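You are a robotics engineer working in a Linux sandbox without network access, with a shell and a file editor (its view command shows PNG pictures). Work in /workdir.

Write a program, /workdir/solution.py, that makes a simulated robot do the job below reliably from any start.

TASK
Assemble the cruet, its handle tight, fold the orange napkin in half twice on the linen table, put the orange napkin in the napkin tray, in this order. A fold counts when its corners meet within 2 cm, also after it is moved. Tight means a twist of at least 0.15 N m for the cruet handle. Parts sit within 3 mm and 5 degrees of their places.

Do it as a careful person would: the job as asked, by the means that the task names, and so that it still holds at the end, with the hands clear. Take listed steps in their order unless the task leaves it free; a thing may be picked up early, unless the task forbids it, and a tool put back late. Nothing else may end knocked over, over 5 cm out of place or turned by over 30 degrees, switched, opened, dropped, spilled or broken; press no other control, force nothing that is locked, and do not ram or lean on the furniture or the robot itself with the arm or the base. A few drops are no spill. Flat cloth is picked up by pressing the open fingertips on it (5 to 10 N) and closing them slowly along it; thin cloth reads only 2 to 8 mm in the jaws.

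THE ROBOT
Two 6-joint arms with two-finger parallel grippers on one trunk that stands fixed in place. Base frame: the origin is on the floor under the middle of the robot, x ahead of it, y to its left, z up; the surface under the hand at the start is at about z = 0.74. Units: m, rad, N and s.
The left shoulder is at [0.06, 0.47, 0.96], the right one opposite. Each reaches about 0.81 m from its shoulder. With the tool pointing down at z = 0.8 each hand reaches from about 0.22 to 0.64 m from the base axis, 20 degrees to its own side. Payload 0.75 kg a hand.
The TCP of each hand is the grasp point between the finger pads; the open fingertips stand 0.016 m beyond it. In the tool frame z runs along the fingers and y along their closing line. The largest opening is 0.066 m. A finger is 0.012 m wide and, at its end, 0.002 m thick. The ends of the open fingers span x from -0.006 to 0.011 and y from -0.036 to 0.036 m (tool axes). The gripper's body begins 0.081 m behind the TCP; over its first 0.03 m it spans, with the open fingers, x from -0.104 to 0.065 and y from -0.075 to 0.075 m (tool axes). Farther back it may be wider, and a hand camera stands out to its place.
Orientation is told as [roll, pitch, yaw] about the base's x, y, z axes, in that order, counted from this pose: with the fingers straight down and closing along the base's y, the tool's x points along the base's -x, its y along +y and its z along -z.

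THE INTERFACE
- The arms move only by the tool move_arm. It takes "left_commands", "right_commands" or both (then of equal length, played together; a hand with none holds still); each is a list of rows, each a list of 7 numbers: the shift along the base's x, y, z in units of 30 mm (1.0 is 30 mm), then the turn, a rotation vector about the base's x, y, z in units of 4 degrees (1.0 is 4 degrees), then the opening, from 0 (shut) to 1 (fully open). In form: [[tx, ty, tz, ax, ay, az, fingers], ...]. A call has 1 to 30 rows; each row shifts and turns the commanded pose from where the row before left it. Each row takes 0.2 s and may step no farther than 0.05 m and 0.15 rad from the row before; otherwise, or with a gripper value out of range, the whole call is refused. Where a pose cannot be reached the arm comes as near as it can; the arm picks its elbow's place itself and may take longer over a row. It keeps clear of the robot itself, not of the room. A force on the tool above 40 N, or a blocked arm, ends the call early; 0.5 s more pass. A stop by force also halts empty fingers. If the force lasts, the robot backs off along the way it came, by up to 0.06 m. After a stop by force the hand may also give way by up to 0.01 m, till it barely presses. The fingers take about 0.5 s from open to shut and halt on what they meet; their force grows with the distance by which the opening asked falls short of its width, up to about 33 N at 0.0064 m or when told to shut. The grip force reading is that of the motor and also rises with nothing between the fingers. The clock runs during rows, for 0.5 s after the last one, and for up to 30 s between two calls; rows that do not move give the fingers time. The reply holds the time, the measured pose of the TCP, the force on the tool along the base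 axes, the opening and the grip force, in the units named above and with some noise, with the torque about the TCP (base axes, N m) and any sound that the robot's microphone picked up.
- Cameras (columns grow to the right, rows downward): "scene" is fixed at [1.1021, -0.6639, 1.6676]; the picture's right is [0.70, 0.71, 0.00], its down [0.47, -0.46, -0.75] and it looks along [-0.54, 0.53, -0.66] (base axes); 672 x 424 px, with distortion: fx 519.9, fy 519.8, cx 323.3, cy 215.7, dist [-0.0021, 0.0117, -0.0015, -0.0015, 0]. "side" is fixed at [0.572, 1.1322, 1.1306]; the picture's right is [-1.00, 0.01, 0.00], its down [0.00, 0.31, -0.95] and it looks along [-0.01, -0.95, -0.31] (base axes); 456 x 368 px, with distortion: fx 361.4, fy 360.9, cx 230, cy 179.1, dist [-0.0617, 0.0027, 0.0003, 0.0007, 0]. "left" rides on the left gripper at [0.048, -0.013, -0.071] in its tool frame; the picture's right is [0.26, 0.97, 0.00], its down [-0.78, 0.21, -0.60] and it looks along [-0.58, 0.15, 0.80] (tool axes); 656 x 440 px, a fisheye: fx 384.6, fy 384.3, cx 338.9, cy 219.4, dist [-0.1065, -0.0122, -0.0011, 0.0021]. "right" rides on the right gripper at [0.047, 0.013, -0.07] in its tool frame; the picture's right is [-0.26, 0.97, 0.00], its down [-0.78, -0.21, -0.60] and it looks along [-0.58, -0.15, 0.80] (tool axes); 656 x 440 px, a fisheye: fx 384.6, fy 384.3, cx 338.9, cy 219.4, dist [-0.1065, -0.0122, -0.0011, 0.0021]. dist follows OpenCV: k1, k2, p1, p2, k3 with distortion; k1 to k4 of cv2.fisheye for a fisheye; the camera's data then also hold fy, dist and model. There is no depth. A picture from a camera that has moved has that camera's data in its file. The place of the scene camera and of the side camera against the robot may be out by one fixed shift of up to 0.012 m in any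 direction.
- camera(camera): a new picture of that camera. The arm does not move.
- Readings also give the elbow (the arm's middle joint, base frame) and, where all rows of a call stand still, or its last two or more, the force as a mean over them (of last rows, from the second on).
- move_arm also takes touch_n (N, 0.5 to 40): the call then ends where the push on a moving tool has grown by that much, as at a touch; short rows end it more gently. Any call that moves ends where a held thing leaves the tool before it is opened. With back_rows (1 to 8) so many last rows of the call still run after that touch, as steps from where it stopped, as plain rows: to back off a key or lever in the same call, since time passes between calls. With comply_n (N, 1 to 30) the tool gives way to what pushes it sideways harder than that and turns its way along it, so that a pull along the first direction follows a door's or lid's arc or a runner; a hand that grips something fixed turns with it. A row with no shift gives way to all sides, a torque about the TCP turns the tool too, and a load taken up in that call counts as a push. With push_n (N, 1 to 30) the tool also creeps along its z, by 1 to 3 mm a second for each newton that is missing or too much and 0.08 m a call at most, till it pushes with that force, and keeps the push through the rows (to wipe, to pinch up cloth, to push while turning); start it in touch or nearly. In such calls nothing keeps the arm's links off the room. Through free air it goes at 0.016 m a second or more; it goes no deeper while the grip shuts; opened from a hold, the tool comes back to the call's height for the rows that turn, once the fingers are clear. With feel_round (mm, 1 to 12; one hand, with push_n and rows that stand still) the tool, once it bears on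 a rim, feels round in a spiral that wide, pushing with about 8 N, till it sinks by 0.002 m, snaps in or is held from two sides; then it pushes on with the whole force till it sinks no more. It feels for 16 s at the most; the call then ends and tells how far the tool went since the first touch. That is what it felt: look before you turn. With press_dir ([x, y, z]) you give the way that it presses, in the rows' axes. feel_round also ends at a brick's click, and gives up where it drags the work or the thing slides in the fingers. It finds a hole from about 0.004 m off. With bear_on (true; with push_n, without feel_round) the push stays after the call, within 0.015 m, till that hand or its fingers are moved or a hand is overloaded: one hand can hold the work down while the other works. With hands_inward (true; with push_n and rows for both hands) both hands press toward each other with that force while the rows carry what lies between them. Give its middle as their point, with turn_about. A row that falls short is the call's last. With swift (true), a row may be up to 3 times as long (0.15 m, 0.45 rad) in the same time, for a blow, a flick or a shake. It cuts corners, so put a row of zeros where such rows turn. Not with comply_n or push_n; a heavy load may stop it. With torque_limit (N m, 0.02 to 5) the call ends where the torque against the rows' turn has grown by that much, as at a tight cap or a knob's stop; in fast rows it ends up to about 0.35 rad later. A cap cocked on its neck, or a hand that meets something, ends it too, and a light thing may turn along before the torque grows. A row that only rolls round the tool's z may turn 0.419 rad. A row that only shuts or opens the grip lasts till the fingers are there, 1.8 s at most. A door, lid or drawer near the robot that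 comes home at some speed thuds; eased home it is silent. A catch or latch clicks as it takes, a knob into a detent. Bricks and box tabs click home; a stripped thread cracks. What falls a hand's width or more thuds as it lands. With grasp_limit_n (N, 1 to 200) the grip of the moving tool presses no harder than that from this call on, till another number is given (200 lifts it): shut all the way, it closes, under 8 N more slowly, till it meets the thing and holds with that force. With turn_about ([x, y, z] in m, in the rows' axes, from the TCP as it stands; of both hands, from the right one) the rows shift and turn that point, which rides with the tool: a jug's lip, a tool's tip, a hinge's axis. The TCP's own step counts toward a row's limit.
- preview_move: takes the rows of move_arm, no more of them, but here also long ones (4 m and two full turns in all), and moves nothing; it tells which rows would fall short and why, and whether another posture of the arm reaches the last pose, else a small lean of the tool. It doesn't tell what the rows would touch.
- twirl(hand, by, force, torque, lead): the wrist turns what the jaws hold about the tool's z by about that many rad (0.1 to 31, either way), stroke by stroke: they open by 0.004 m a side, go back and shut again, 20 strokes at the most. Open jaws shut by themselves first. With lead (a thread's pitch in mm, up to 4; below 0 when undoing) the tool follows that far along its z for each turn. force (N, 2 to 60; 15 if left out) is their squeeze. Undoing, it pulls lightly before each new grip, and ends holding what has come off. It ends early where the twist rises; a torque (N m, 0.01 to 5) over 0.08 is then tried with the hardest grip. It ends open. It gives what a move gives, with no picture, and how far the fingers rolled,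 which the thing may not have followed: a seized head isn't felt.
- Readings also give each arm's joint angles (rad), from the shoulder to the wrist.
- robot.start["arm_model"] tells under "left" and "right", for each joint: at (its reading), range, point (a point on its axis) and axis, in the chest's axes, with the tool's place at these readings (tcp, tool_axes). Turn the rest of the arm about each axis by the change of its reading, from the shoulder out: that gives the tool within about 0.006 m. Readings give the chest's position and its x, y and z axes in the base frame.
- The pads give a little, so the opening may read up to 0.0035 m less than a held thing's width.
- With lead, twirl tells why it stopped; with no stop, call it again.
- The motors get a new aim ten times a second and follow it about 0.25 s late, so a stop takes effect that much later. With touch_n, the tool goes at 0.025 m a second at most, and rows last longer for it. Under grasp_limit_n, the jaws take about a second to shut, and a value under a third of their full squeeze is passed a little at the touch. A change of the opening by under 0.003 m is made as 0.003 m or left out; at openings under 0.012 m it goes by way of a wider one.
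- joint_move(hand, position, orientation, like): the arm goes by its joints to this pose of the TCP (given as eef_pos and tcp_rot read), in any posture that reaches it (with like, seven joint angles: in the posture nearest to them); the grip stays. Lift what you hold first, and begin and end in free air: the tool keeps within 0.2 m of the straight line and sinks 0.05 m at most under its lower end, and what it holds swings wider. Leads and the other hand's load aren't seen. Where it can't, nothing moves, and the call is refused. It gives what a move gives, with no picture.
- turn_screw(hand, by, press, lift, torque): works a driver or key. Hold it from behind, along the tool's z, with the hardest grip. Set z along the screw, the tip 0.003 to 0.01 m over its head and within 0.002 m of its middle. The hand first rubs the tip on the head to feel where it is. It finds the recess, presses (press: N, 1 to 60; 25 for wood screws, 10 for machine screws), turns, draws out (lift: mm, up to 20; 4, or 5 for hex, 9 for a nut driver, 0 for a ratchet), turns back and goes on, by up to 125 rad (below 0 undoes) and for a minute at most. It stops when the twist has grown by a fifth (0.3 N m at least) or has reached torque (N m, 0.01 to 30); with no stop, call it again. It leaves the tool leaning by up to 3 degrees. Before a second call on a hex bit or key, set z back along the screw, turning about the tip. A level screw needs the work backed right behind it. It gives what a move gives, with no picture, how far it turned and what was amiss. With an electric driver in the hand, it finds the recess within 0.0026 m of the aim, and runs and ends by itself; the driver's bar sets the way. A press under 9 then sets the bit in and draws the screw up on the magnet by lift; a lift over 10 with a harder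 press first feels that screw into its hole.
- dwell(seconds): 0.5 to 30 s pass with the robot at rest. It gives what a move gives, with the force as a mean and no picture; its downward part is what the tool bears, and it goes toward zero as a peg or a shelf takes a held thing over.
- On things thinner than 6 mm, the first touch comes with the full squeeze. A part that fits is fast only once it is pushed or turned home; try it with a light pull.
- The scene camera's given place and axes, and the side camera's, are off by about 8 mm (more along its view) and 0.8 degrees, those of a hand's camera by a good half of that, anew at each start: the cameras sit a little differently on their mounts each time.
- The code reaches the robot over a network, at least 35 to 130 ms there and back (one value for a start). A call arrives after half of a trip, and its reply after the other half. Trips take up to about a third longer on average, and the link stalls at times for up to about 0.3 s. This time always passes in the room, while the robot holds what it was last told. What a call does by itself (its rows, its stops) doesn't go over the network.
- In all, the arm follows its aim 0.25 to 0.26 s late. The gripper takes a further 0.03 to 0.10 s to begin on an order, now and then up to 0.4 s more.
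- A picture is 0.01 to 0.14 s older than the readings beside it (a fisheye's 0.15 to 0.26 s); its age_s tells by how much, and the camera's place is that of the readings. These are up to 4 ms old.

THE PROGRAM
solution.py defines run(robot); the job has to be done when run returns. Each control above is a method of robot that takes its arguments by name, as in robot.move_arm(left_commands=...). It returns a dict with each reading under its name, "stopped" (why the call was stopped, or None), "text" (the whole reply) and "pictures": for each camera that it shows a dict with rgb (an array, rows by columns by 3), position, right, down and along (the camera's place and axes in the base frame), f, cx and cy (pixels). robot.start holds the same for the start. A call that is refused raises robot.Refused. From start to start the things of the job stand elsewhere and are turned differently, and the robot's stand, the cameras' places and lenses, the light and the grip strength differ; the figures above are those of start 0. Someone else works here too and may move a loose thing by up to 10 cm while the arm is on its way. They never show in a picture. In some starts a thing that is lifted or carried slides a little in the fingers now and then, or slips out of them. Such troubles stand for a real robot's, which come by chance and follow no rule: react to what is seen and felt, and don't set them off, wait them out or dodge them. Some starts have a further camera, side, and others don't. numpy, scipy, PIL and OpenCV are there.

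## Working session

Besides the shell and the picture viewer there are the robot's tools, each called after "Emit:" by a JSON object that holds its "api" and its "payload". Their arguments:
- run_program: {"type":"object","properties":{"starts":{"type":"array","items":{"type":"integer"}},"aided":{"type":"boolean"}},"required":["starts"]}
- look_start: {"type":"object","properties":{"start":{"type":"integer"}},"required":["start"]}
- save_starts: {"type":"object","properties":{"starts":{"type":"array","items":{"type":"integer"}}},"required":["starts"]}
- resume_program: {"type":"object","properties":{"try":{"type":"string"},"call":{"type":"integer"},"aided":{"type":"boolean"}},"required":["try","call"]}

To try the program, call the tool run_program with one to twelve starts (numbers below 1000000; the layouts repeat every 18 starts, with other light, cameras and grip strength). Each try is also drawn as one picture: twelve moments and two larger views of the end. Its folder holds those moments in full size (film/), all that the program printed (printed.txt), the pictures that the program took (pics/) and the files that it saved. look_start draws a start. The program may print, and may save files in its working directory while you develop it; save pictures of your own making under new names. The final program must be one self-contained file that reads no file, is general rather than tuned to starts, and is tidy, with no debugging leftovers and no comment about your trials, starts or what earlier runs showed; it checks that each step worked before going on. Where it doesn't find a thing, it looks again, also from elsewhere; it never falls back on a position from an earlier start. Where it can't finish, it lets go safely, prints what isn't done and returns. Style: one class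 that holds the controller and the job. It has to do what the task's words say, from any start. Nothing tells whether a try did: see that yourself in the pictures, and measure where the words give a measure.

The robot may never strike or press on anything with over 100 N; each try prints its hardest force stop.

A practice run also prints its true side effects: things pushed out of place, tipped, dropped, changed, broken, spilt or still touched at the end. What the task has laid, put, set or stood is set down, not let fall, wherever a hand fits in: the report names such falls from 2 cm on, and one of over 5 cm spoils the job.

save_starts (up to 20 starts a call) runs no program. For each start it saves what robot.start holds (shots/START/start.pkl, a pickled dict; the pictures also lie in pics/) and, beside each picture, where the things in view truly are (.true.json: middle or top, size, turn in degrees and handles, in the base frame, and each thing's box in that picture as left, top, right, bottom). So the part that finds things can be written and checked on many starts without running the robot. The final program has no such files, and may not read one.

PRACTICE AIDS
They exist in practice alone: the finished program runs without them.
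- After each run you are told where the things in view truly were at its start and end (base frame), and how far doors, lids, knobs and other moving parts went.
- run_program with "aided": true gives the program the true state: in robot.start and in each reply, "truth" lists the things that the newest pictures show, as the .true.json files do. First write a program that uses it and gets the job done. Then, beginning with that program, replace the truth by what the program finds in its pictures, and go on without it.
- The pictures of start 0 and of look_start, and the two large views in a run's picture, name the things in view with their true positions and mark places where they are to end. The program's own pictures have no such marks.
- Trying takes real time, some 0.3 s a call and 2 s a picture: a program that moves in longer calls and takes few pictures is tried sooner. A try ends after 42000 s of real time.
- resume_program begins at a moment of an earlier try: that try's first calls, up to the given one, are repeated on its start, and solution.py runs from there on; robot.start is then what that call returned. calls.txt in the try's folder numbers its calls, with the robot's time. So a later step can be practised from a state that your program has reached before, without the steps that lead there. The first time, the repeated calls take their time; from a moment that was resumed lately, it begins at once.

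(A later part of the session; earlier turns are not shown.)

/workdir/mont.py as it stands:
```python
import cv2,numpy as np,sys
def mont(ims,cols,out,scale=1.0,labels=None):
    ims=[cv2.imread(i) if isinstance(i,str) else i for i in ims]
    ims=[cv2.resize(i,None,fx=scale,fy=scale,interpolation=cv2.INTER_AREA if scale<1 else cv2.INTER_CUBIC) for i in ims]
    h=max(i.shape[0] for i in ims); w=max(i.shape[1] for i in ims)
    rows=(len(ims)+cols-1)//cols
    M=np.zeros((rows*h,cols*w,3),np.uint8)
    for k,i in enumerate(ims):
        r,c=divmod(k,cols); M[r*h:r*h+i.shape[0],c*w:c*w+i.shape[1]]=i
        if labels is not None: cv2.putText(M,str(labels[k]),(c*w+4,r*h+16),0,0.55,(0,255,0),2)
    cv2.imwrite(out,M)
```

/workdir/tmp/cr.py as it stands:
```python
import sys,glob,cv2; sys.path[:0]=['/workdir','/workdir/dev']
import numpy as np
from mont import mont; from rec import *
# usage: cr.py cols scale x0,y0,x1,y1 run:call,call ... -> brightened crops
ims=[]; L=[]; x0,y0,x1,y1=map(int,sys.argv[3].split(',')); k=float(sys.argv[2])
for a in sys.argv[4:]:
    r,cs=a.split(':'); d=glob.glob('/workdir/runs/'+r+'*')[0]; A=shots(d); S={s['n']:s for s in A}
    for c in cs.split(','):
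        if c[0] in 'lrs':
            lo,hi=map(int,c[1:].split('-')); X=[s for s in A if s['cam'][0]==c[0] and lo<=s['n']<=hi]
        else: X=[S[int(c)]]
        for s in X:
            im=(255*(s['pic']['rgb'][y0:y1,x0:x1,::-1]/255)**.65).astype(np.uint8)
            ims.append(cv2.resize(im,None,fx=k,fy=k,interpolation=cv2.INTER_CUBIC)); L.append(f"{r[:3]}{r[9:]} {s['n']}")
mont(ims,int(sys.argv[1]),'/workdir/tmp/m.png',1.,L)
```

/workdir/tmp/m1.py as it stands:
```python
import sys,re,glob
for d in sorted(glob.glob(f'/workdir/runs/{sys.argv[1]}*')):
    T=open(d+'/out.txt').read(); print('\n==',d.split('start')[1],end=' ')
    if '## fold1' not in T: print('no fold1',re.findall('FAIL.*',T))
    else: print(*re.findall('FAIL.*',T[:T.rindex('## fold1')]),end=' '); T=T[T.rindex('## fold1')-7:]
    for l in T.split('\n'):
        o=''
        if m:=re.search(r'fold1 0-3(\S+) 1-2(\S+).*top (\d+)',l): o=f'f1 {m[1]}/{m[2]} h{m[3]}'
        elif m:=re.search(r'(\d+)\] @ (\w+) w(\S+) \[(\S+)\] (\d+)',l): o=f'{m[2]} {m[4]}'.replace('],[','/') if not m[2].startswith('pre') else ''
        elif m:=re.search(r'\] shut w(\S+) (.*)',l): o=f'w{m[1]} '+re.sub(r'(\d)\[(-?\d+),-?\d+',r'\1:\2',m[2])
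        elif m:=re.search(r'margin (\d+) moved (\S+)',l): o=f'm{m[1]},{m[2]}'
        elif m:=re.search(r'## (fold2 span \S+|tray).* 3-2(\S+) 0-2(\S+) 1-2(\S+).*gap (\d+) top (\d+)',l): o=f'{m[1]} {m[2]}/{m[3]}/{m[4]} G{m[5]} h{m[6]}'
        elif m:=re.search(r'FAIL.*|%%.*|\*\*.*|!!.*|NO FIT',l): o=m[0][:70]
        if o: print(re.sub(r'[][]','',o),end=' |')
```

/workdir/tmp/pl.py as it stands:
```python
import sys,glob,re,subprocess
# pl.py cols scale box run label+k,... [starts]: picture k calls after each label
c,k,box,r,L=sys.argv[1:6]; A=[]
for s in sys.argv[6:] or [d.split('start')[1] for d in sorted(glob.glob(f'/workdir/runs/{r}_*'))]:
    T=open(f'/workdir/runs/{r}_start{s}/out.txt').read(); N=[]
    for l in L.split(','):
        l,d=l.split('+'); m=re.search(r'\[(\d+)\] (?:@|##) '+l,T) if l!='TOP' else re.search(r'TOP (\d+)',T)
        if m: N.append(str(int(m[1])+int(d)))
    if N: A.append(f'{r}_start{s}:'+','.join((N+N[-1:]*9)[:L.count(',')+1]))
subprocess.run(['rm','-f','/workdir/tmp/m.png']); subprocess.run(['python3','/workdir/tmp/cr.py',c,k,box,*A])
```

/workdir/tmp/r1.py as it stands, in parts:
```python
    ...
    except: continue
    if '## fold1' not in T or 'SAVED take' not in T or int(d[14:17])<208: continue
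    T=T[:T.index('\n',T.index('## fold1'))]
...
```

Emit:
{"api": "run_program", "payload": {"starts": [80,94,95,96,97,98,99,100], "aided": true}}

```text
start 80: the program ran to its end; ended at 347 s after 243 calls; force stops 0; side effects: none; picture: runs/240_start80/film.png
truly, at the start (base frame, m): salt pot middle [0.355, -0.272, 0.775], turned -90.0 degrees; pepper pot middle [0.355, -0.342, 0.775], turned -90.0 degrees; oregano pot middle [0.433, -0.45, 0.775], turned -90.0 degrees; mustard pot middle [0.352, -0.418, 0.775], turned -90.0 degrees; cruet column middle [0.5, -0.45, 0.771], turned -90.0 degrees; cruet handle middle [0.55, -0.42, 0.764], turned -90.0 degrees; orange napkin middle [0.472, -0.046, 0.741], its own corners [[0.296, 0.134, 0.741], [0.296, -0.222, 0.741], [0.647, -0.221, 0.741], [0.647, 0.125, 0.741]], 97% lying open; linen table top [0.545, -0.02, 0.74], turned -90.0 degrees; napkin tray top [0.445, 0.32, 0.745], turned -90.0 degrees; cruet tray middle [0.445, -0.36, 0.746], turned -90.0 degrees; cruet stand middle [0.489, -0.324, 0.783], turned -90.0 degrees; napkin tray middle [0.445, 0.32, 0.755], turned -90.0 degrees
truly, at the end (base frame, m): salt pot middle [0.355, -0.272, 0.775], turned -90.0 degrees; pepper pot middle [0.355, -0.342, 0.775], turned -90.0 degrees; oregano pot middle [0.433, -0.45, 0.775], turned -90.0 degrees; mustard pot middle [0.352, -0.418, 0.775], turned -90.0 degrees; cruet column middle [0.5, -0.45, 0.771], turned -90.0 degrees; cruet handle middle [0.55, -0.42, 0.764], turned -90.0 degrees; orange napkin middle [0.43, 0.321, 0.748], its own corners [[0.517, 0.24, 0.748], [0.513, 0.239, 0.747], [0.514, 0.236, 0.746], [0.513, 0.238, 0.748]], 25% lying open; linen table top [0.545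, -0.02, 0.74], turned -90.0 degrees; napkin tray top [0.445, 0.32, 0.745], turned -90.0 degrees; napkin tray middle [0.445, 0.32, 0.755], turned -90.0 degrees; cruet tray middle [0.445, -0.36, 0.746], turned -90.0 degrees; cruet stand middle [0.489, -0.324, 0.783], turned -90.0 degrees

start 94: the program ran to its end; ended at 336 s after 248 calls; force stops 0; side effects: none; picture: runs/240_start94/film.png
truly, at the start (base frame, m): salt pot middle [0.355, -0.272, 0.775], turned -90.0 degrees; pepper pot middle [0.355, -0.342, 0.775], turned -90.0 degrees; oregano pot middle [0.433, -0.45, 0.775], turned -90.0 degrees; mustard pot middle [0.352, -0.418, 0.775], turned -90.0 degrees; cruet column middle [0.5, -0.45, 0.771], turned -90.0 degrees; cruet handle middle [0.55, -0.42, 0.764], turned -90.0 degrees; orange napkin middle [0.414, -0.021, 0.741], its own corners [[0.21, 0.126, 0.741], [0.27, -0.225, 0.741], [0.616, -0.164, 0.741], [0.558, 0.178, 0.741]], 98% lying open; linen table top [0.545, -0.02, 0.74], turned -90.0 degrees; napkin tray top [0.445, 0.32, 0.745], turned -90.0 degrees; cruet stand middle [0.489, -0.324, 0.783], turned -90.0 degrees; cruet tray middle [0.445, -0.36, 0.746], turned -90.0 degrees; napkin tray middle [0.445, 0.32, 0.755], turned -90.0 degrees
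truly, at the end (base frame, m): salt pot middle [0.355, -0.272, 0.775], turned -90.0 degrees; pepper pot middle [0.355, -0.342, 0.775], turned -90.0 degrees; oregano pot middle [0.433, -0.45, 0.775], turned -90.0 degrees; mustard pot middle [0.352, -0.418, 0.775], turned -90.0 degrees; cruet column middle [0.5, -0.45, 0.771], turned -90.0 degrees; cruet handle middle [0.55, -0.42, 0.764], turned -90.0 degrees; orange napkin middle [0.441, 0.319, 0.75], its own corners [[0.529, 0.238, 0.75], [0.523, 0.236, 0.747], [0.526, 0.236, 0.746], [0.517, 0.237, 0.749]], 25% lying open; linen table top [0.545, -0.02, 0.74], turned -90.0 degrees; napkin tray top [0.445, 0.32, 0.745], turned -90.0 degrees; napkin tray middle [0.445, 0.32, 0.755], turned -90.0 degrees; cruet tray middle [0.445, -0.36, 0.746], turned -90.0 degrees; cruet stand middle [0.489, -0.324, 0.783], turned -90.0 degrees

start 95: the program ran to its end; ended at 347 s after 250 calls; force stops 0; side effects: none; picture: runs/240_start95/film.png
truly, at the start (base frame, m): salt pot middle [0.355, -0.272, 0.775], turned -90.0 degrees; pepper pot middle [0.355, -0.342, 0.775], turned -90.0 degrees; oregano pot middle [0.433, -0.45, 0.775], turned -90.0 degrees; mustard pot middle [0.352, -0.418, 0.775], turned -90.0 degrees; cruet column middle [0.5, -0.45, 0.771], turned -90.0 degrees; cruet handle middle [0.55, -0.42, 0.764], turned -90.0 degrees; orange napkin middle [0.481, -0.031, 0.741], its own corners [[0.296, 0.14, 0.741], [0.313, -0.215, 0.741], [0.664, -0.198, 0.741], [0.648, 0.149, 0.741]], 98% lying open; linen table top [0.545, -0.02, 0.74], turned -90.0 degrees; napkin tray top [0.445, 0.32, 0.745], turned -90.0 degrees; cruet stand middle [0.489, -0.324, 0.783], turned -90.0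 degrees; cruet tray middle [0.445, -0.36, 0.746], turned -90.0 degrees; napkin tray middle [0.445, 0.32, 0.755], turned -90.0 degrees
truly, at the end (base frame, m): salt pot middle [0.355, -0.272, 0.775], turned -90.0 degrees; pepper pot middle [0.355, -0.342, 0.775], turned -90.0 degrees; oregano pot middle [0.433, -0.45, 0.775], turned -90.0 degrees; mustard pot middle [0.352, -0.418, 0.775], turned -90.0 degrees; cruet column middle [0.5, -0.45, 0.771], turned -90.0 degrees; cruet handle middle [0.55, -0.42, 0.764], turned -90.0 degrees; orange napkin middle [0.442, 0.334, 0.749], its own corners [[0.533, 0.26, 0.752], [0.529, 0.258, 0.747], [0.53, 0.25, 0.746], [0.524, 0.253, 0.75]], 25% lying open; linen table top [0.545, -0.02, 0.74], turned -90.0 degrees; napkin tray top [0.445, 0.32, 0.745], turned -90.0 degrees; napkin tray middle [0.445, 0.32, 0.755], turned -90.0 degrees; cruet tray middle [0.445, -0.36, 0.746], turned -90.0 degrees; cruet stand middle [0.489, -0.324, 0.783], turned -90.0 degrees

start 96: the program ran to its end; ended at 333 s after 253 calls; force stops 0; side effects: none; picture: runs/240_start96/film.png
truly, at the start (base frame, m): salt pot middle [0.355, -0.272, 0.775], turned -90.0 degrees; pepper pot middle [0.355, -0.342, 0.775], turned -90.0 degrees; oregano pot middle [0.433, -0.45, 0.775], turned -90.0 degrees; mustard pot middle [0.352, -0.418, 0.775], turned -90.0 degrees; cruet column middle [0.5, -0.45, 0.771], turned -90.0 degrees; cruet handle middle [0.55, -0.42, 0.764], turned -90.0 degrees; orange napkin middle [0.513, -0.011, 0.741], its own corners [[0.324, 0.155, 0.741], [0.35, -0.2, 0.741], [0.7, -0.173, 0.741], [0.675, 0.173, 0.741]], 98% lying open; linen table top [0.545, -0.02, 0.74], turned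 -90.0 degrees; napkin tray top [0.445, 0.32, 0.745], turned -90.0 degrees; cruet tray middle [0.445, -0.36, 0.746], turned -90.0 degrees; cruet stand middle [0.489, -0.324, 0.783], turned -90.0 degrees; napkin tray middle [0.445, 0.32, 0.755], turned -90.0 degrees
truly, at the end (base frame, m): salt pot middle [0.355, -0.272, 0.775], turned -90.0 degrees; pepper pot middle [0.355, -0.342, 0.775], turned -90.0 degrees; oregano pot middle [0.433, -0.45, 0.775], turned -90.0 degrees; mustard pot middle [0.352, -0.418, 0.775], turned -90.0 degrees; cruet column middle [0.5, -0.45, 0.771], turned -90.0 degrees; cruet handle middle [0.55, -0.42, 0.764], turned -90.0 degrees; orange napkin middle [0.45, 0.331, 0.748], its own corners [[0.531, 0.244, 0.748], [0.53, 0.244, 0.746], [0.529, 0.242, 0.746], [0.529, 0.244, 0.749]], 25% lying open; linen table top [0.545, -0.02, 0.74], turned -90.0 degrees; napkin tray top [0.445, 0.32, 0.745], turned -90.0 degrees; napkin tray middle [0.445, 0.32, 0.755], turned -90.0 degrees; cruet tray middle [0.445, -0.36, 0.746], turned -90.0 degrees; cruet stand middle [0.489, -0.324, 0.783], turned -90.0 degrees

start 97: the program ran to its end; ended at 343 s after 245 calls; force stops 0; side effects: none; picture: runs/240_start97/film.png
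truly, at the start (base frame, m): salt pot middle [0.355, -0.272, 0.775], turned -90.0 degrees; pepper pot middle [0.355, -0.342, 0.775], turned -90.0 degrees; oregano pot middle [0.433, -0.45, 0.775], turned -90.0 degrees; mustard pot middle [0.352, -0.418, 0.775], turned -90.0 degrees; cruet column middle [0.5, -0.45, 0.771], turned -90.0 degrees; cruet handle middle [0.55, -0.42, 0.764], turned -90.0 degrees; orange napkin middle [0.495, 0.005, 0.741], its own corners [[0.323, 0.189, 0.741], [0.314, -0.167, 0.741], [0.665, -0.175, 0.741], [0.675, 0.172, 0.741]], 98% lying open; linen table top [0.545, -0.02, 0.74], turned -90.0 degrees; napkin tray top [0.445, 0.32, 0.745], turned -90.0 degrees; cruet tray middle [0.445, -0.36, 0.746], turned -90.0 degrees; cruet stand middle [0.489, -0.324, 0.783], turned -90.0 degrees; napkin tray middle [0.445, 0.32, 0.755], turned -90.0 degrees
truly, at the end (base frame, m): salt pot middle [0.355, -0.272, 0.775], turned -90.0 degrees; pepper pot middle [0.355, -0.342, 0.775], turned -90.0 degrees; oregano pot middle [0.433, -0.45, 0.775], turned -90.0 degrees; mustard pot middle [0.352, -0.418, 0.775], turned -90.0 degrees; cruet column middle [0.5, -0.45, 0.771], turned -90.0 degrees; cruet handle middle [0.55, -0.42, 0.764], turned -90.0 degrees; orange napkin middle [0.445, 0.322, 0.748], its own corners [[0.536, 0.239, 0.748], [0.525, 0.242, 0.746], [0.523, 0.237, 0.746], [0.532, 0.237, 0.748]], 25% lying open; linen table top [0.545, -0.02, 0.74], turned -90.0 degrees; napkin tray top [0.445, 0.32, 0.745], turned -90.0 degrees; napkin tray middle [0.445, 0.32, 0.755], turned -90.0 degrees; cruet tray middle [0.445, -0.36, 0.746], turned -90.0 degrees; cruet stand middle [0.489, -0.324, 0.783], turned -90.0 degrees

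start 98: the program ran to its end; ended at 354 s after 258 calls; force stops 0; side effects: none; picture: runs/240_start98/film.png
truly, at the start (base frame, m): salt pot middle [0.355, -0.272, 0.775], turned -90.0 degrees; pepper pot middle [0.355, -0.342, 0.775], turned -90.0 degrees; oregano pot middle [0.433, -0.45, 0.775], turned -90.0 degrees; mustard pot middle [0.352, -0.418, 0.775], turned -90.0 degrees; cruet column middle [0.5, -0.45, 0.771], turned -90.0 degrees; cruet handle middle [0.55, -0.42, 0.764], turned -90.0 degrees; orange napkin middle [0.472, -0.046, 0.741], its own corners [[0.296, 0.134, 0.741], [0.296, -0.222, 0.741], [0.647, -0.221, 0.741], [0.647, 0.126, 0.741]], 97% lying open; linen table top [0.545, -0.02, 0.74], turned -90.0 degrees; napkin tray top [0.445, 0.32, 0.745], turned -90.0 degrees; cruet tray middle [0.445, -0.36, 0.746], turned -90.0 degrees; cruet stand middle [0.489, -0.324, 0.783], turned -90.0 degrees; napkin tray middle [0.445, 0.32, 0.755], turned -90.0 degrees
truly, at the end (base frame, m): salt pot middle [0.355, -0.272, 0.775], turned -90.0 degrees; pepper pot middle [0.355, -0.342, 0.775], turned -90.0 degrees; oregano pot middle [0.433, -0.45, 0.775], turned -90.0 degrees; mustard pot middle [0.352, -0.418, 0.775], turned -90.0 degrees; cruet column middle [0.5, -0.45, 0.771], turned -90.0 degrees; cruet handle middle [0.55, -0.42, 0.764], turned -90.0 degrees; orange napkin middle [0.45, 0.342, 0.752], its own corners [[0.535, 0.261, 0.749], [0.528, 0.259, 0.747], [0.528, 0.256, 0.746], [0.533, 0.26, 0.75]], 24% lying open; linen table top [0.545, -0.02, 0.74], turned -90.0 degrees; napkin tray top [0.445, 0.32, 0.745], turned -90.0 degrees; napkin tray middle [0.445, 0.32, 0.755], turned -90.0 degrees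; cruet tray middle [0.445, -0.36, 0.746], turned -90.0 degrees; cruet stand middle [0.489, -0.324, 0.783], turned -90.0 degrees

start 99: the program ran to its end; ended at 328 s after 247 calls; force stops 0; side effects: none; picture: runs/240_start99/film.png
truly, at the start (base frame, m): salt pot middle [0.355, -0.272, 0.775], turned -90.0 degrees; pepper pot middle [0.355, -0.342, 0.775], turned -90.0 degrees; oregano pot middle [0.433, -0.45, 0.775], turned -90.0 degrees; mustard pot middle [0.352, -0.418, 0.775], turned -90.0 degrees; cruet column middle [0.5, -0.45, 0.771], turned -90.0 degrees; cruet handle middle [0.55, -0.42, 0.764], turned -90.0 degrees; orange napkin middle [0.502, -0.036, 0.741], its own corners [[0.314, 0.132, 0.741], [0.338, -0.223, 0.741], [0.688, -0.199, 0.741], [0.666, 0.147, 0.741]], 97% lying open; linen table top [0.545, -0.02, 0.74], turned -90.0 degrees; napkin tray top [0.445, 0.32, 0.745], turned -90.0 degrees; cruet tray middle [0.445, -0.36, 0.746], turned -90.0 degrees; cruet stand middle [0.489, -0.324, 0.783], turned -90.0 degrees; napkin tray middle [0.445, 0.32, 0.755], turned -90.0 degrees
truly, at the end (base frame, m): salt pot middle [0.355, -0.272, 0.775], turned -90.0 degrees; pepper pot middle [0.355, -0.342, 0.775], turned -90.0 degrees; oregano pot middle [0.433, -0.45, 0.775], turned -90.0 degrees; mustard pot middle [0.352, -0.418, 0.775], turned -90.0 degrees; cruet column middle [0.5, -0.45, 0.771], turned -90.0 degrees; cruet handle middle [0.55, -0.42, 0.764], turned -90.0 degrees; orange napkin middle [0.436, 0.332, 0.749], its own corners [[0.528, 0.262, 0.746], [0.512, 0.249, 0.747], [0.517, 0.241, 0.746], [0.513, 0.244, 0.747]], 26% lying open; linen table top [0.545, -0.02, 0.74], turned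 -90.0 degrees; napkin tray top [0.445, 0.32, 0.745], turned -90.0 degrees; napkin tray middle [0.445, 0.32, 0.755], turned -90.0 degrees; cruet tray middle [0.445, -0.36, 0.746], turned -90.0 degrees; cruet stand middle [0.489, -0.324, 0.783], turned -90.0 degrees

start 100: the program ran to its end; ended at 343 s after 256 calls; force stops 0; side effects: none; picture: runs/240_start100/film.png
truly, at the start (base frame, m): salt pot middle [0.355, -0.272, 0.775], turned -90.0 degrees; pepper pot middle [0.355, -0.342, 0.775], turned -90.0 degrees; oregano pot middle [0.433, -0.45, 0.775], turned -90.0 degrees; mustard pot middle [0.352, -0.418, 0.775], turned -90.0 degrees; cruet column middle [0.5, -0.45, 0.771], turned -90.0 degrees; cruet handle middle [0.55, -0.42, 0.764], turned -90.0 degrees; orange napkin middle [0.39, -0.033, 0.741], its own corners [[0.222, 0.154, 0.741], [0.206, -0.201, 0.741], [0.557, -0.216, 0.741], [0.573, 0.131, 0.741]], 98% lying open; linen table top [0.545, -0.02, 0.74], turned -90.0 degrees; napkin tray top [0.445, 0.32, 0.745], turned -90.0 degrees; cruet tray middle [0.445, -0.36, 0.746], turned -90.0 degrees; cruet stand middle [0.489, -0.324, 0.783], turned -90.0 degrees; napkin tray middle [0.445, 0.32, 0.755], turned -90.0 degrees
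truly, at the end (base frame, m): salt pot middle [0.355, -0.272, 0.775], turned -90.0 degrees; pepper pot middle [0.355, -0.342, 0.775], turned -90.0 degrees; oregano pot middle [0.433, -0.45, 0.775], turned -90.0 degrees; mustard pot middle [0.352, -0.418, 0.775], turned -90.0 degrees; cruet column middle [0.5, -0.45, 0.771], turned -90.0 degrees; cruet handle middle [0.55, -0.42, 0.764], turned -90.0 degrees; orange napkin middle [0.435, 0.322, 0.748], its own corners [[0.523, 0.242, 0.748], [0.521, 0.244, 0.746], [0.519, 0.237, 0.746], [0.52, 0.238, 0.749]], 25% lying open; linen table top [0.545, -0.02, 0.74], turned -90.0 degrees; napkin tray top [0.445, 0.32, 0.745], turned -90.0 degrees; napkin tray middle [0.445, 0.32, 0.755], turned -90.0 degrees; cruet tray middle [0.445, -0.36, 0.746], turned -90.0 degrees; cruet stand middle [0.489, -0.324, 0.783], turned -90.0 degrees
```

```bash
cd /workdir; cp -r src tmp/src240; cp job.py tmp/job240.py; python3 tmp/m1.py 240; python3 tmp/pl.py 6 0.4 0,0,656,440 240 preK+1,prer+1,tray+-1
```

```text
== 100 FAIL anew [[37,181,41],[32,-175,32],[1,-175,1],[-4,179,1]] f1 -4,-6/4,-2 h8 |flat -3,-6,1/-9,-2,1 |w405,24 r  |m24,0 |w19,24 l  |%% K 43,26 |free 3,28,1/-2,32,1 |m25,0 |w19,19 r 0:-3,-34 3:-2,-34 |m26,0 |w19,19 l  |fold2 span 0.127 6,-4/6,0/2,6 G10 h17 |w659,81 r  |m26,-46 |w27,81 l  |tray 1,1/4,5/2,7 G7 h22 |
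== 80  f1 -4,-3/1,1 h6 |flat -3,-2,2/-6,2,1 |w405,21 r  |m23,0 |w24,19 l  |%% K 35,31 |free -3,41,2/-6,41,1 |m28,0 |w22,20 r 0:0,-36 3:0,-34 |m25,0 |w21,19 l  |fold2 span 0.123 7,1/9,1/0,2 G10 h17 |w660,64 r  |m25,-36 |w25,36 l  |tray -1,2/3,4/-1,3 G5 h23 |
== 94  f1 -2,1/-2,5 h6 |flat -3,-1,2/-2,1,1 |w398,27 r  |m26,0 |w24,27 l  |%% K 47,24 |free 8,31,2/7,31,1 |m19,8 |w20,20 r 0:-18,-25 3:-10,-26 |m28,0 |w20,20 l  |fold2 span 0.131 2,4/6,3/-4,-2 G12 h20 |w660,31 r  |m28,-39 |w17,27 l  |tray -9,1/3,2/-3,0 G12 h43 |
== 95  f1 4,0/3,1 h12 |flat -6,1,2/-5,-3,1 |w400,70 r  |m22,0 |w22,16 l  |%% K 32,22 |free -2,38,2/-4,31,1 |m20,0 |w22,22 r 0:-16,-28 3:-7,-30 |m23,-6 |w22,19 l  |fold2 span 0.143 1,4/5,10/-1,6 G13 h22 |w659,80 r  |m23,-39 |w26,26 l  |tray -6,3/3,10/-1,8 G12 h30 |
== 96  f1 -6,-5/-4,0 h12 |flat 0,-4,1/-5,3,1 |w396,25 r  |m20,6 |w22,25 l  |%% K 39,29 |free 10,29,1/7,32,1 |m29,0 |w22,22 r 0:-6,-35 3:-3,-35 |m26,0 |w22,18 l  |fold2 span 0.136 2,1/3,1/1,-1 G4 h17 |w659,65 r  |m26,-30 |w29,29 l  |tray 0,2/2,2/1,2 G4 h22 |
== 97  f1 -3,-6/3,-3 h8 |flat 3,-4,1/-3,-1,1 |w400,21 r  |m24,0 |w18,18 l  |%% K 47,27 |free 10,34,1/5,37,1 |m23,0 |w18,21 r 0:-2,-31 3:-5,-31 |m28,0 |w18,21 l  |fold2 span 0.120 11,0/11,-6/1,4 G14 h20 |w660,99 r  |m28,-35 |w25,87 l  |tray 9,0/13,2/2,5 G13 h27 |
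== 98  f1 -4,-6/0,-2 h7 |flat -3,1,3/-8,4,1 |w400,63 r  |m25,0 |w20,27 l  |%% K 46,37 |free 4,38,1/0,40,1 |m14,9 |w20,22 r 0:-13,-26 3:-10,-27 |m28,0 |w20,20 l  |fold2 span 0.134 7,5/8,5/1,2 G11 h16 |w660,35 r  |m28,-28 |w40,27 l  |tray 5,4/7,5/0,3 G9 h57 |
== 99  f1 5,2/4,0 h12 |flat -6,0,2/-4,-5,1 |w402,19 r  |m26,0 |w19,19 l  |%% K 47,30 |free 6,47,1/8,33,1 |m29,0 |w19,19 r 0:-25,-21 3:-3,-33 |m20,-18 |w24,19 l  |fold2 span 0.145 0,0/7,19/-5,3 G20 h23 |w659,86 r  |m20,-38 |w27,27 l  |tray -4,3/11,21/-5,8 G24 h37 |
```

View /workdir/tmp/m.png

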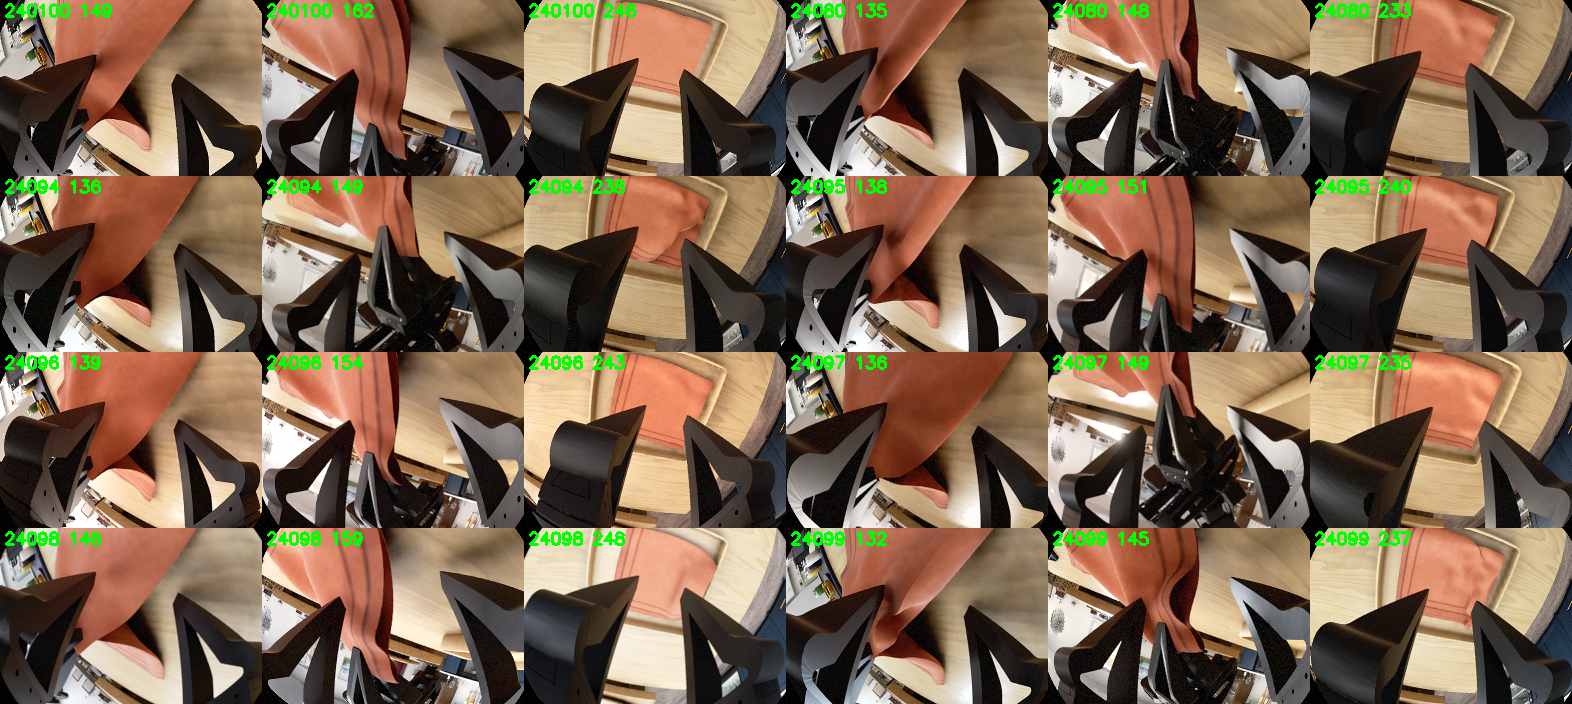

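```bash
cd /workdir; for d in runs/239_* runs/240_*; do echo -n "${d:5} "; grep -B4 '## fold1' $d/out.txt | tail -5| grep -E 'fit|drop|fold1|creep' | sed -E 's/\[[0-9]+\] //; s/fit [0-9.]+ moved \S+ \S+ true//; s/drop w\S+//; s/## fold1//; s/ z \S+ gap \S+//; s/tips.*//; s/ +## //' | tr '\n' ' '; echo; done; for s in 94 98 96; do tail -n 12 runs/240_start$s/out.txt | cut -c1-170 | grep -v SAVED| head -9; done; python3 tmp/cr.py 3 1.5 230,0,560,250 240_start94:238 240_start98:248 240_start99:237 240_start96:243 240_start95:240 240_start97:235
```

```text
239_start68  3[3,0] 2[1,1]  3[3,0] 2[1,0] creep [0,-2] fold at [167,174]   r 1[20,3,-29] at[31,-157,12] l 0[11,1,-30] at[26,156,14]   0-3[-4,-6] 1-2[2,-3] top 8 
239_start80  3[-2,-3] 2[-2,-1]  3[-1,-1] 2[-2,-1] creep [-1,-9] fold at [166,189]   r 1[22,5,-30] at[35,-155,12] l 0[18,-4,-26] at[25,146,14]   0-3[-3,-7] 1-2[9,-3] top 12 
239_start81  3[-2,1] 2[0,2]  3[-3,2] 2[0,2] creep [1,-8] fold at [185,192]   r 1[15,3,-28] at[36,-161,11] l 0[26,-8,-29] at[25,142,15]   0-3[-6,-9] 1-2[9,-5] top 13 
239_start92  3[-4,0] 2[-3,2]  3[-5,0] 2[-2,1] creep [1,-7] fold at [166,191]   r 1[13,6,-29] at[36,-161,13] l 0[19,-7,-24] at[26,151,14]   0-3[-4,-6] 1-2[7,-3] top 12 
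239_start93  3[6,1] 2[4,1]  3[5,0] 2[2,0] creep [-10,1] fold at [165,169]   r 1[20,2,-28] at[29,-157,13] l 0[9,3,-31] at[34,157,15]   0-3[-5,-5] 1-2[0,-1] top 5 
239_start94  3[5,2] 2[2,3]  3[2,1] 2[2,2] creep [2,-7] fold at [191,187]   r 1[11,1,-26] at[35,-164,13] l 0[24,-1,-28] at[23,146,14]   0-3[-7,-5] 1-2[4,-1] top 14 
240_start100  3[-5,1] 2[0,2]  3[-4,2] 2[1,3] creep [-1,-1] fold at [167,179]   r 1[19,4,-27] at[32,-153,10] l 0[12,-6,-32] at[29,159,16]   0-3[-4,-6] 1-2[4,-2] top 8 
240_start80  3[0,-2] 2[-1,0]  3[-1,-2] 2[-1,-2] creep [1,-3] fold at [166,171]   r 1[16,4,-30] at[30,-160,13] l 0[10,-3,-31] at[27,157,15]   0-3[-4,-3] 1-2[1,1] top 6 
240_start94  3[4,0] 2[2,3]  3[4,1] 2[1,0] creep [1,-10] fold at [168,170]   r 1[15,2,-31] at[38,-154,13] l 0[23,0,-27] at[28,152,14]   0-3[-2,1] 1-2[-2,5] top 6 
240_start95  3[0,0] 2[-1,1]  3[0,1] 2[-2,2] creep [-13,-4] fold at [185,185]   r 1[13,5,-28] at[32,-157,13] l 0[14,-2,-32] at[37,160,14]   0-3[4,0] 1-2[3,1] top 12 
240_start96  3[2,0] 2[-1,1]  3[2,0] 2[-1,1] creep [0,0] fold at [168,186]   r 1[11,4,-28] at[26,-163,12] l 0[21,-4,-28] at[25,148,13]   0-3[-6,-5] 1-2[-4,0] top 12 
240_start97  3[0,0] 2[3,2]  3[1,1] 2[2,2] creep [0,-5] fold at [166,179]   r 1[20,3,-27] at[32,-156,12] l 0[9,-1,-29] at[26,158,14]   0-3[-3,-6] 1-2[3,-3] top 8 
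240_start98  3[-3,-2] 2[-2,-1]  3[-3,-3] 2[-3,0] creep [-10,1] fold at [162,173]   r 1[12,4,-18] at[26,-169,14] l 0[7,-4,-29] at[38,158,14]   0-3[-4,-6] 1-2[0,-2] top 7 
240_start99  3[-1,2] 2[-2,3]  3[-1,1] 2[-3,2] creep [-11,-5] fold at [190,183]   r 1[13,6,-27] at[33,-157,12] l 0[14,-4,-32] at[38,159,13]   0-3[5,2] 1-2[4,0] top 12 
[217] shut w[660,31] r 
[218] ## held3 3-2[1,4] 0-2[7,5] 1-2[-4,-1] z [5,1,1,5] gap 13 top 26
[223] margin 28 moved -39 tip [28,-85,9]
[224] shut w[17,27] l 
[226] drop w[17,27] r  at[-122,109,20] 
[231] ## held4 3-2[-5,17] 0-2[6,15] 1-2[-4,-2] z [4,1,1,5] gap 20 top 48
[234] drop w[17,500] l  at[-143,513,13] 
[239] ## tray 3-2[-9,1] 0-2[3,2] 1-2[-3,0] z [10,7,6,9] gap 12 top 43
[0.445, 0.32, 0.755] [[86,-83,-20],[88,90,-24],[-78,95,-19],[-94,-79,-21]]
[227] shut w[660,35] r 
[228] ## held3 3-2[8,6] 0-2[9,5] 1-2[1,2] z [5,1,1,6] gap 11 top 16
[233] margin 28 moved -28 tip [27,-86,8]
[234] shut w[40,27] l 
[236] drop w[40,27] r  at[-123,102,19] 
[241] ## held4 3-2[6,8] 0-2[7,7] 1-2[1,3] z [5,1,1,6] gap 11 top 45
[244] drop w[40,495] l  at[-101,515,16] 
[249] ## tray 3-2[5,4] 0-2[7,5] 1-2[0,3] z [9,7,6,10] gap 9 top 57
[0.445, 0.32, 0.755] [[-91,-63,-10],[86,-66,-21],[81,104,-16],[-71,95,-6]]
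[222] shut w[659,65] r 
[223] ## held3 3-2[2,2] 0-2[3,1] 1-2[1,-1] z [3,2,1,4] gap 4 top 25
[228] margin 26 moved -30 tip [28,-86,8]
[229] shut w[29,29] l 
[231] drop w[29,29] r  at[-128,107,20] 
[236] ## held4 3-2[2,1] 0-2[3,1] 1-2[1,-1] z [3,2,1,4] gap 4 top 38
[239] drop w[29,497] l  at[-119,525,13] 
[244] ## tray 3-2[0,2] 0-2[2,2] 1-2[1,2] z [8,6,6,9] gap 4 top 22
[0.445, 0.32, 0.755] [[86,-79,-22],[94,91,-12],[-77,103,-18],[-89,-72,-12]]
```

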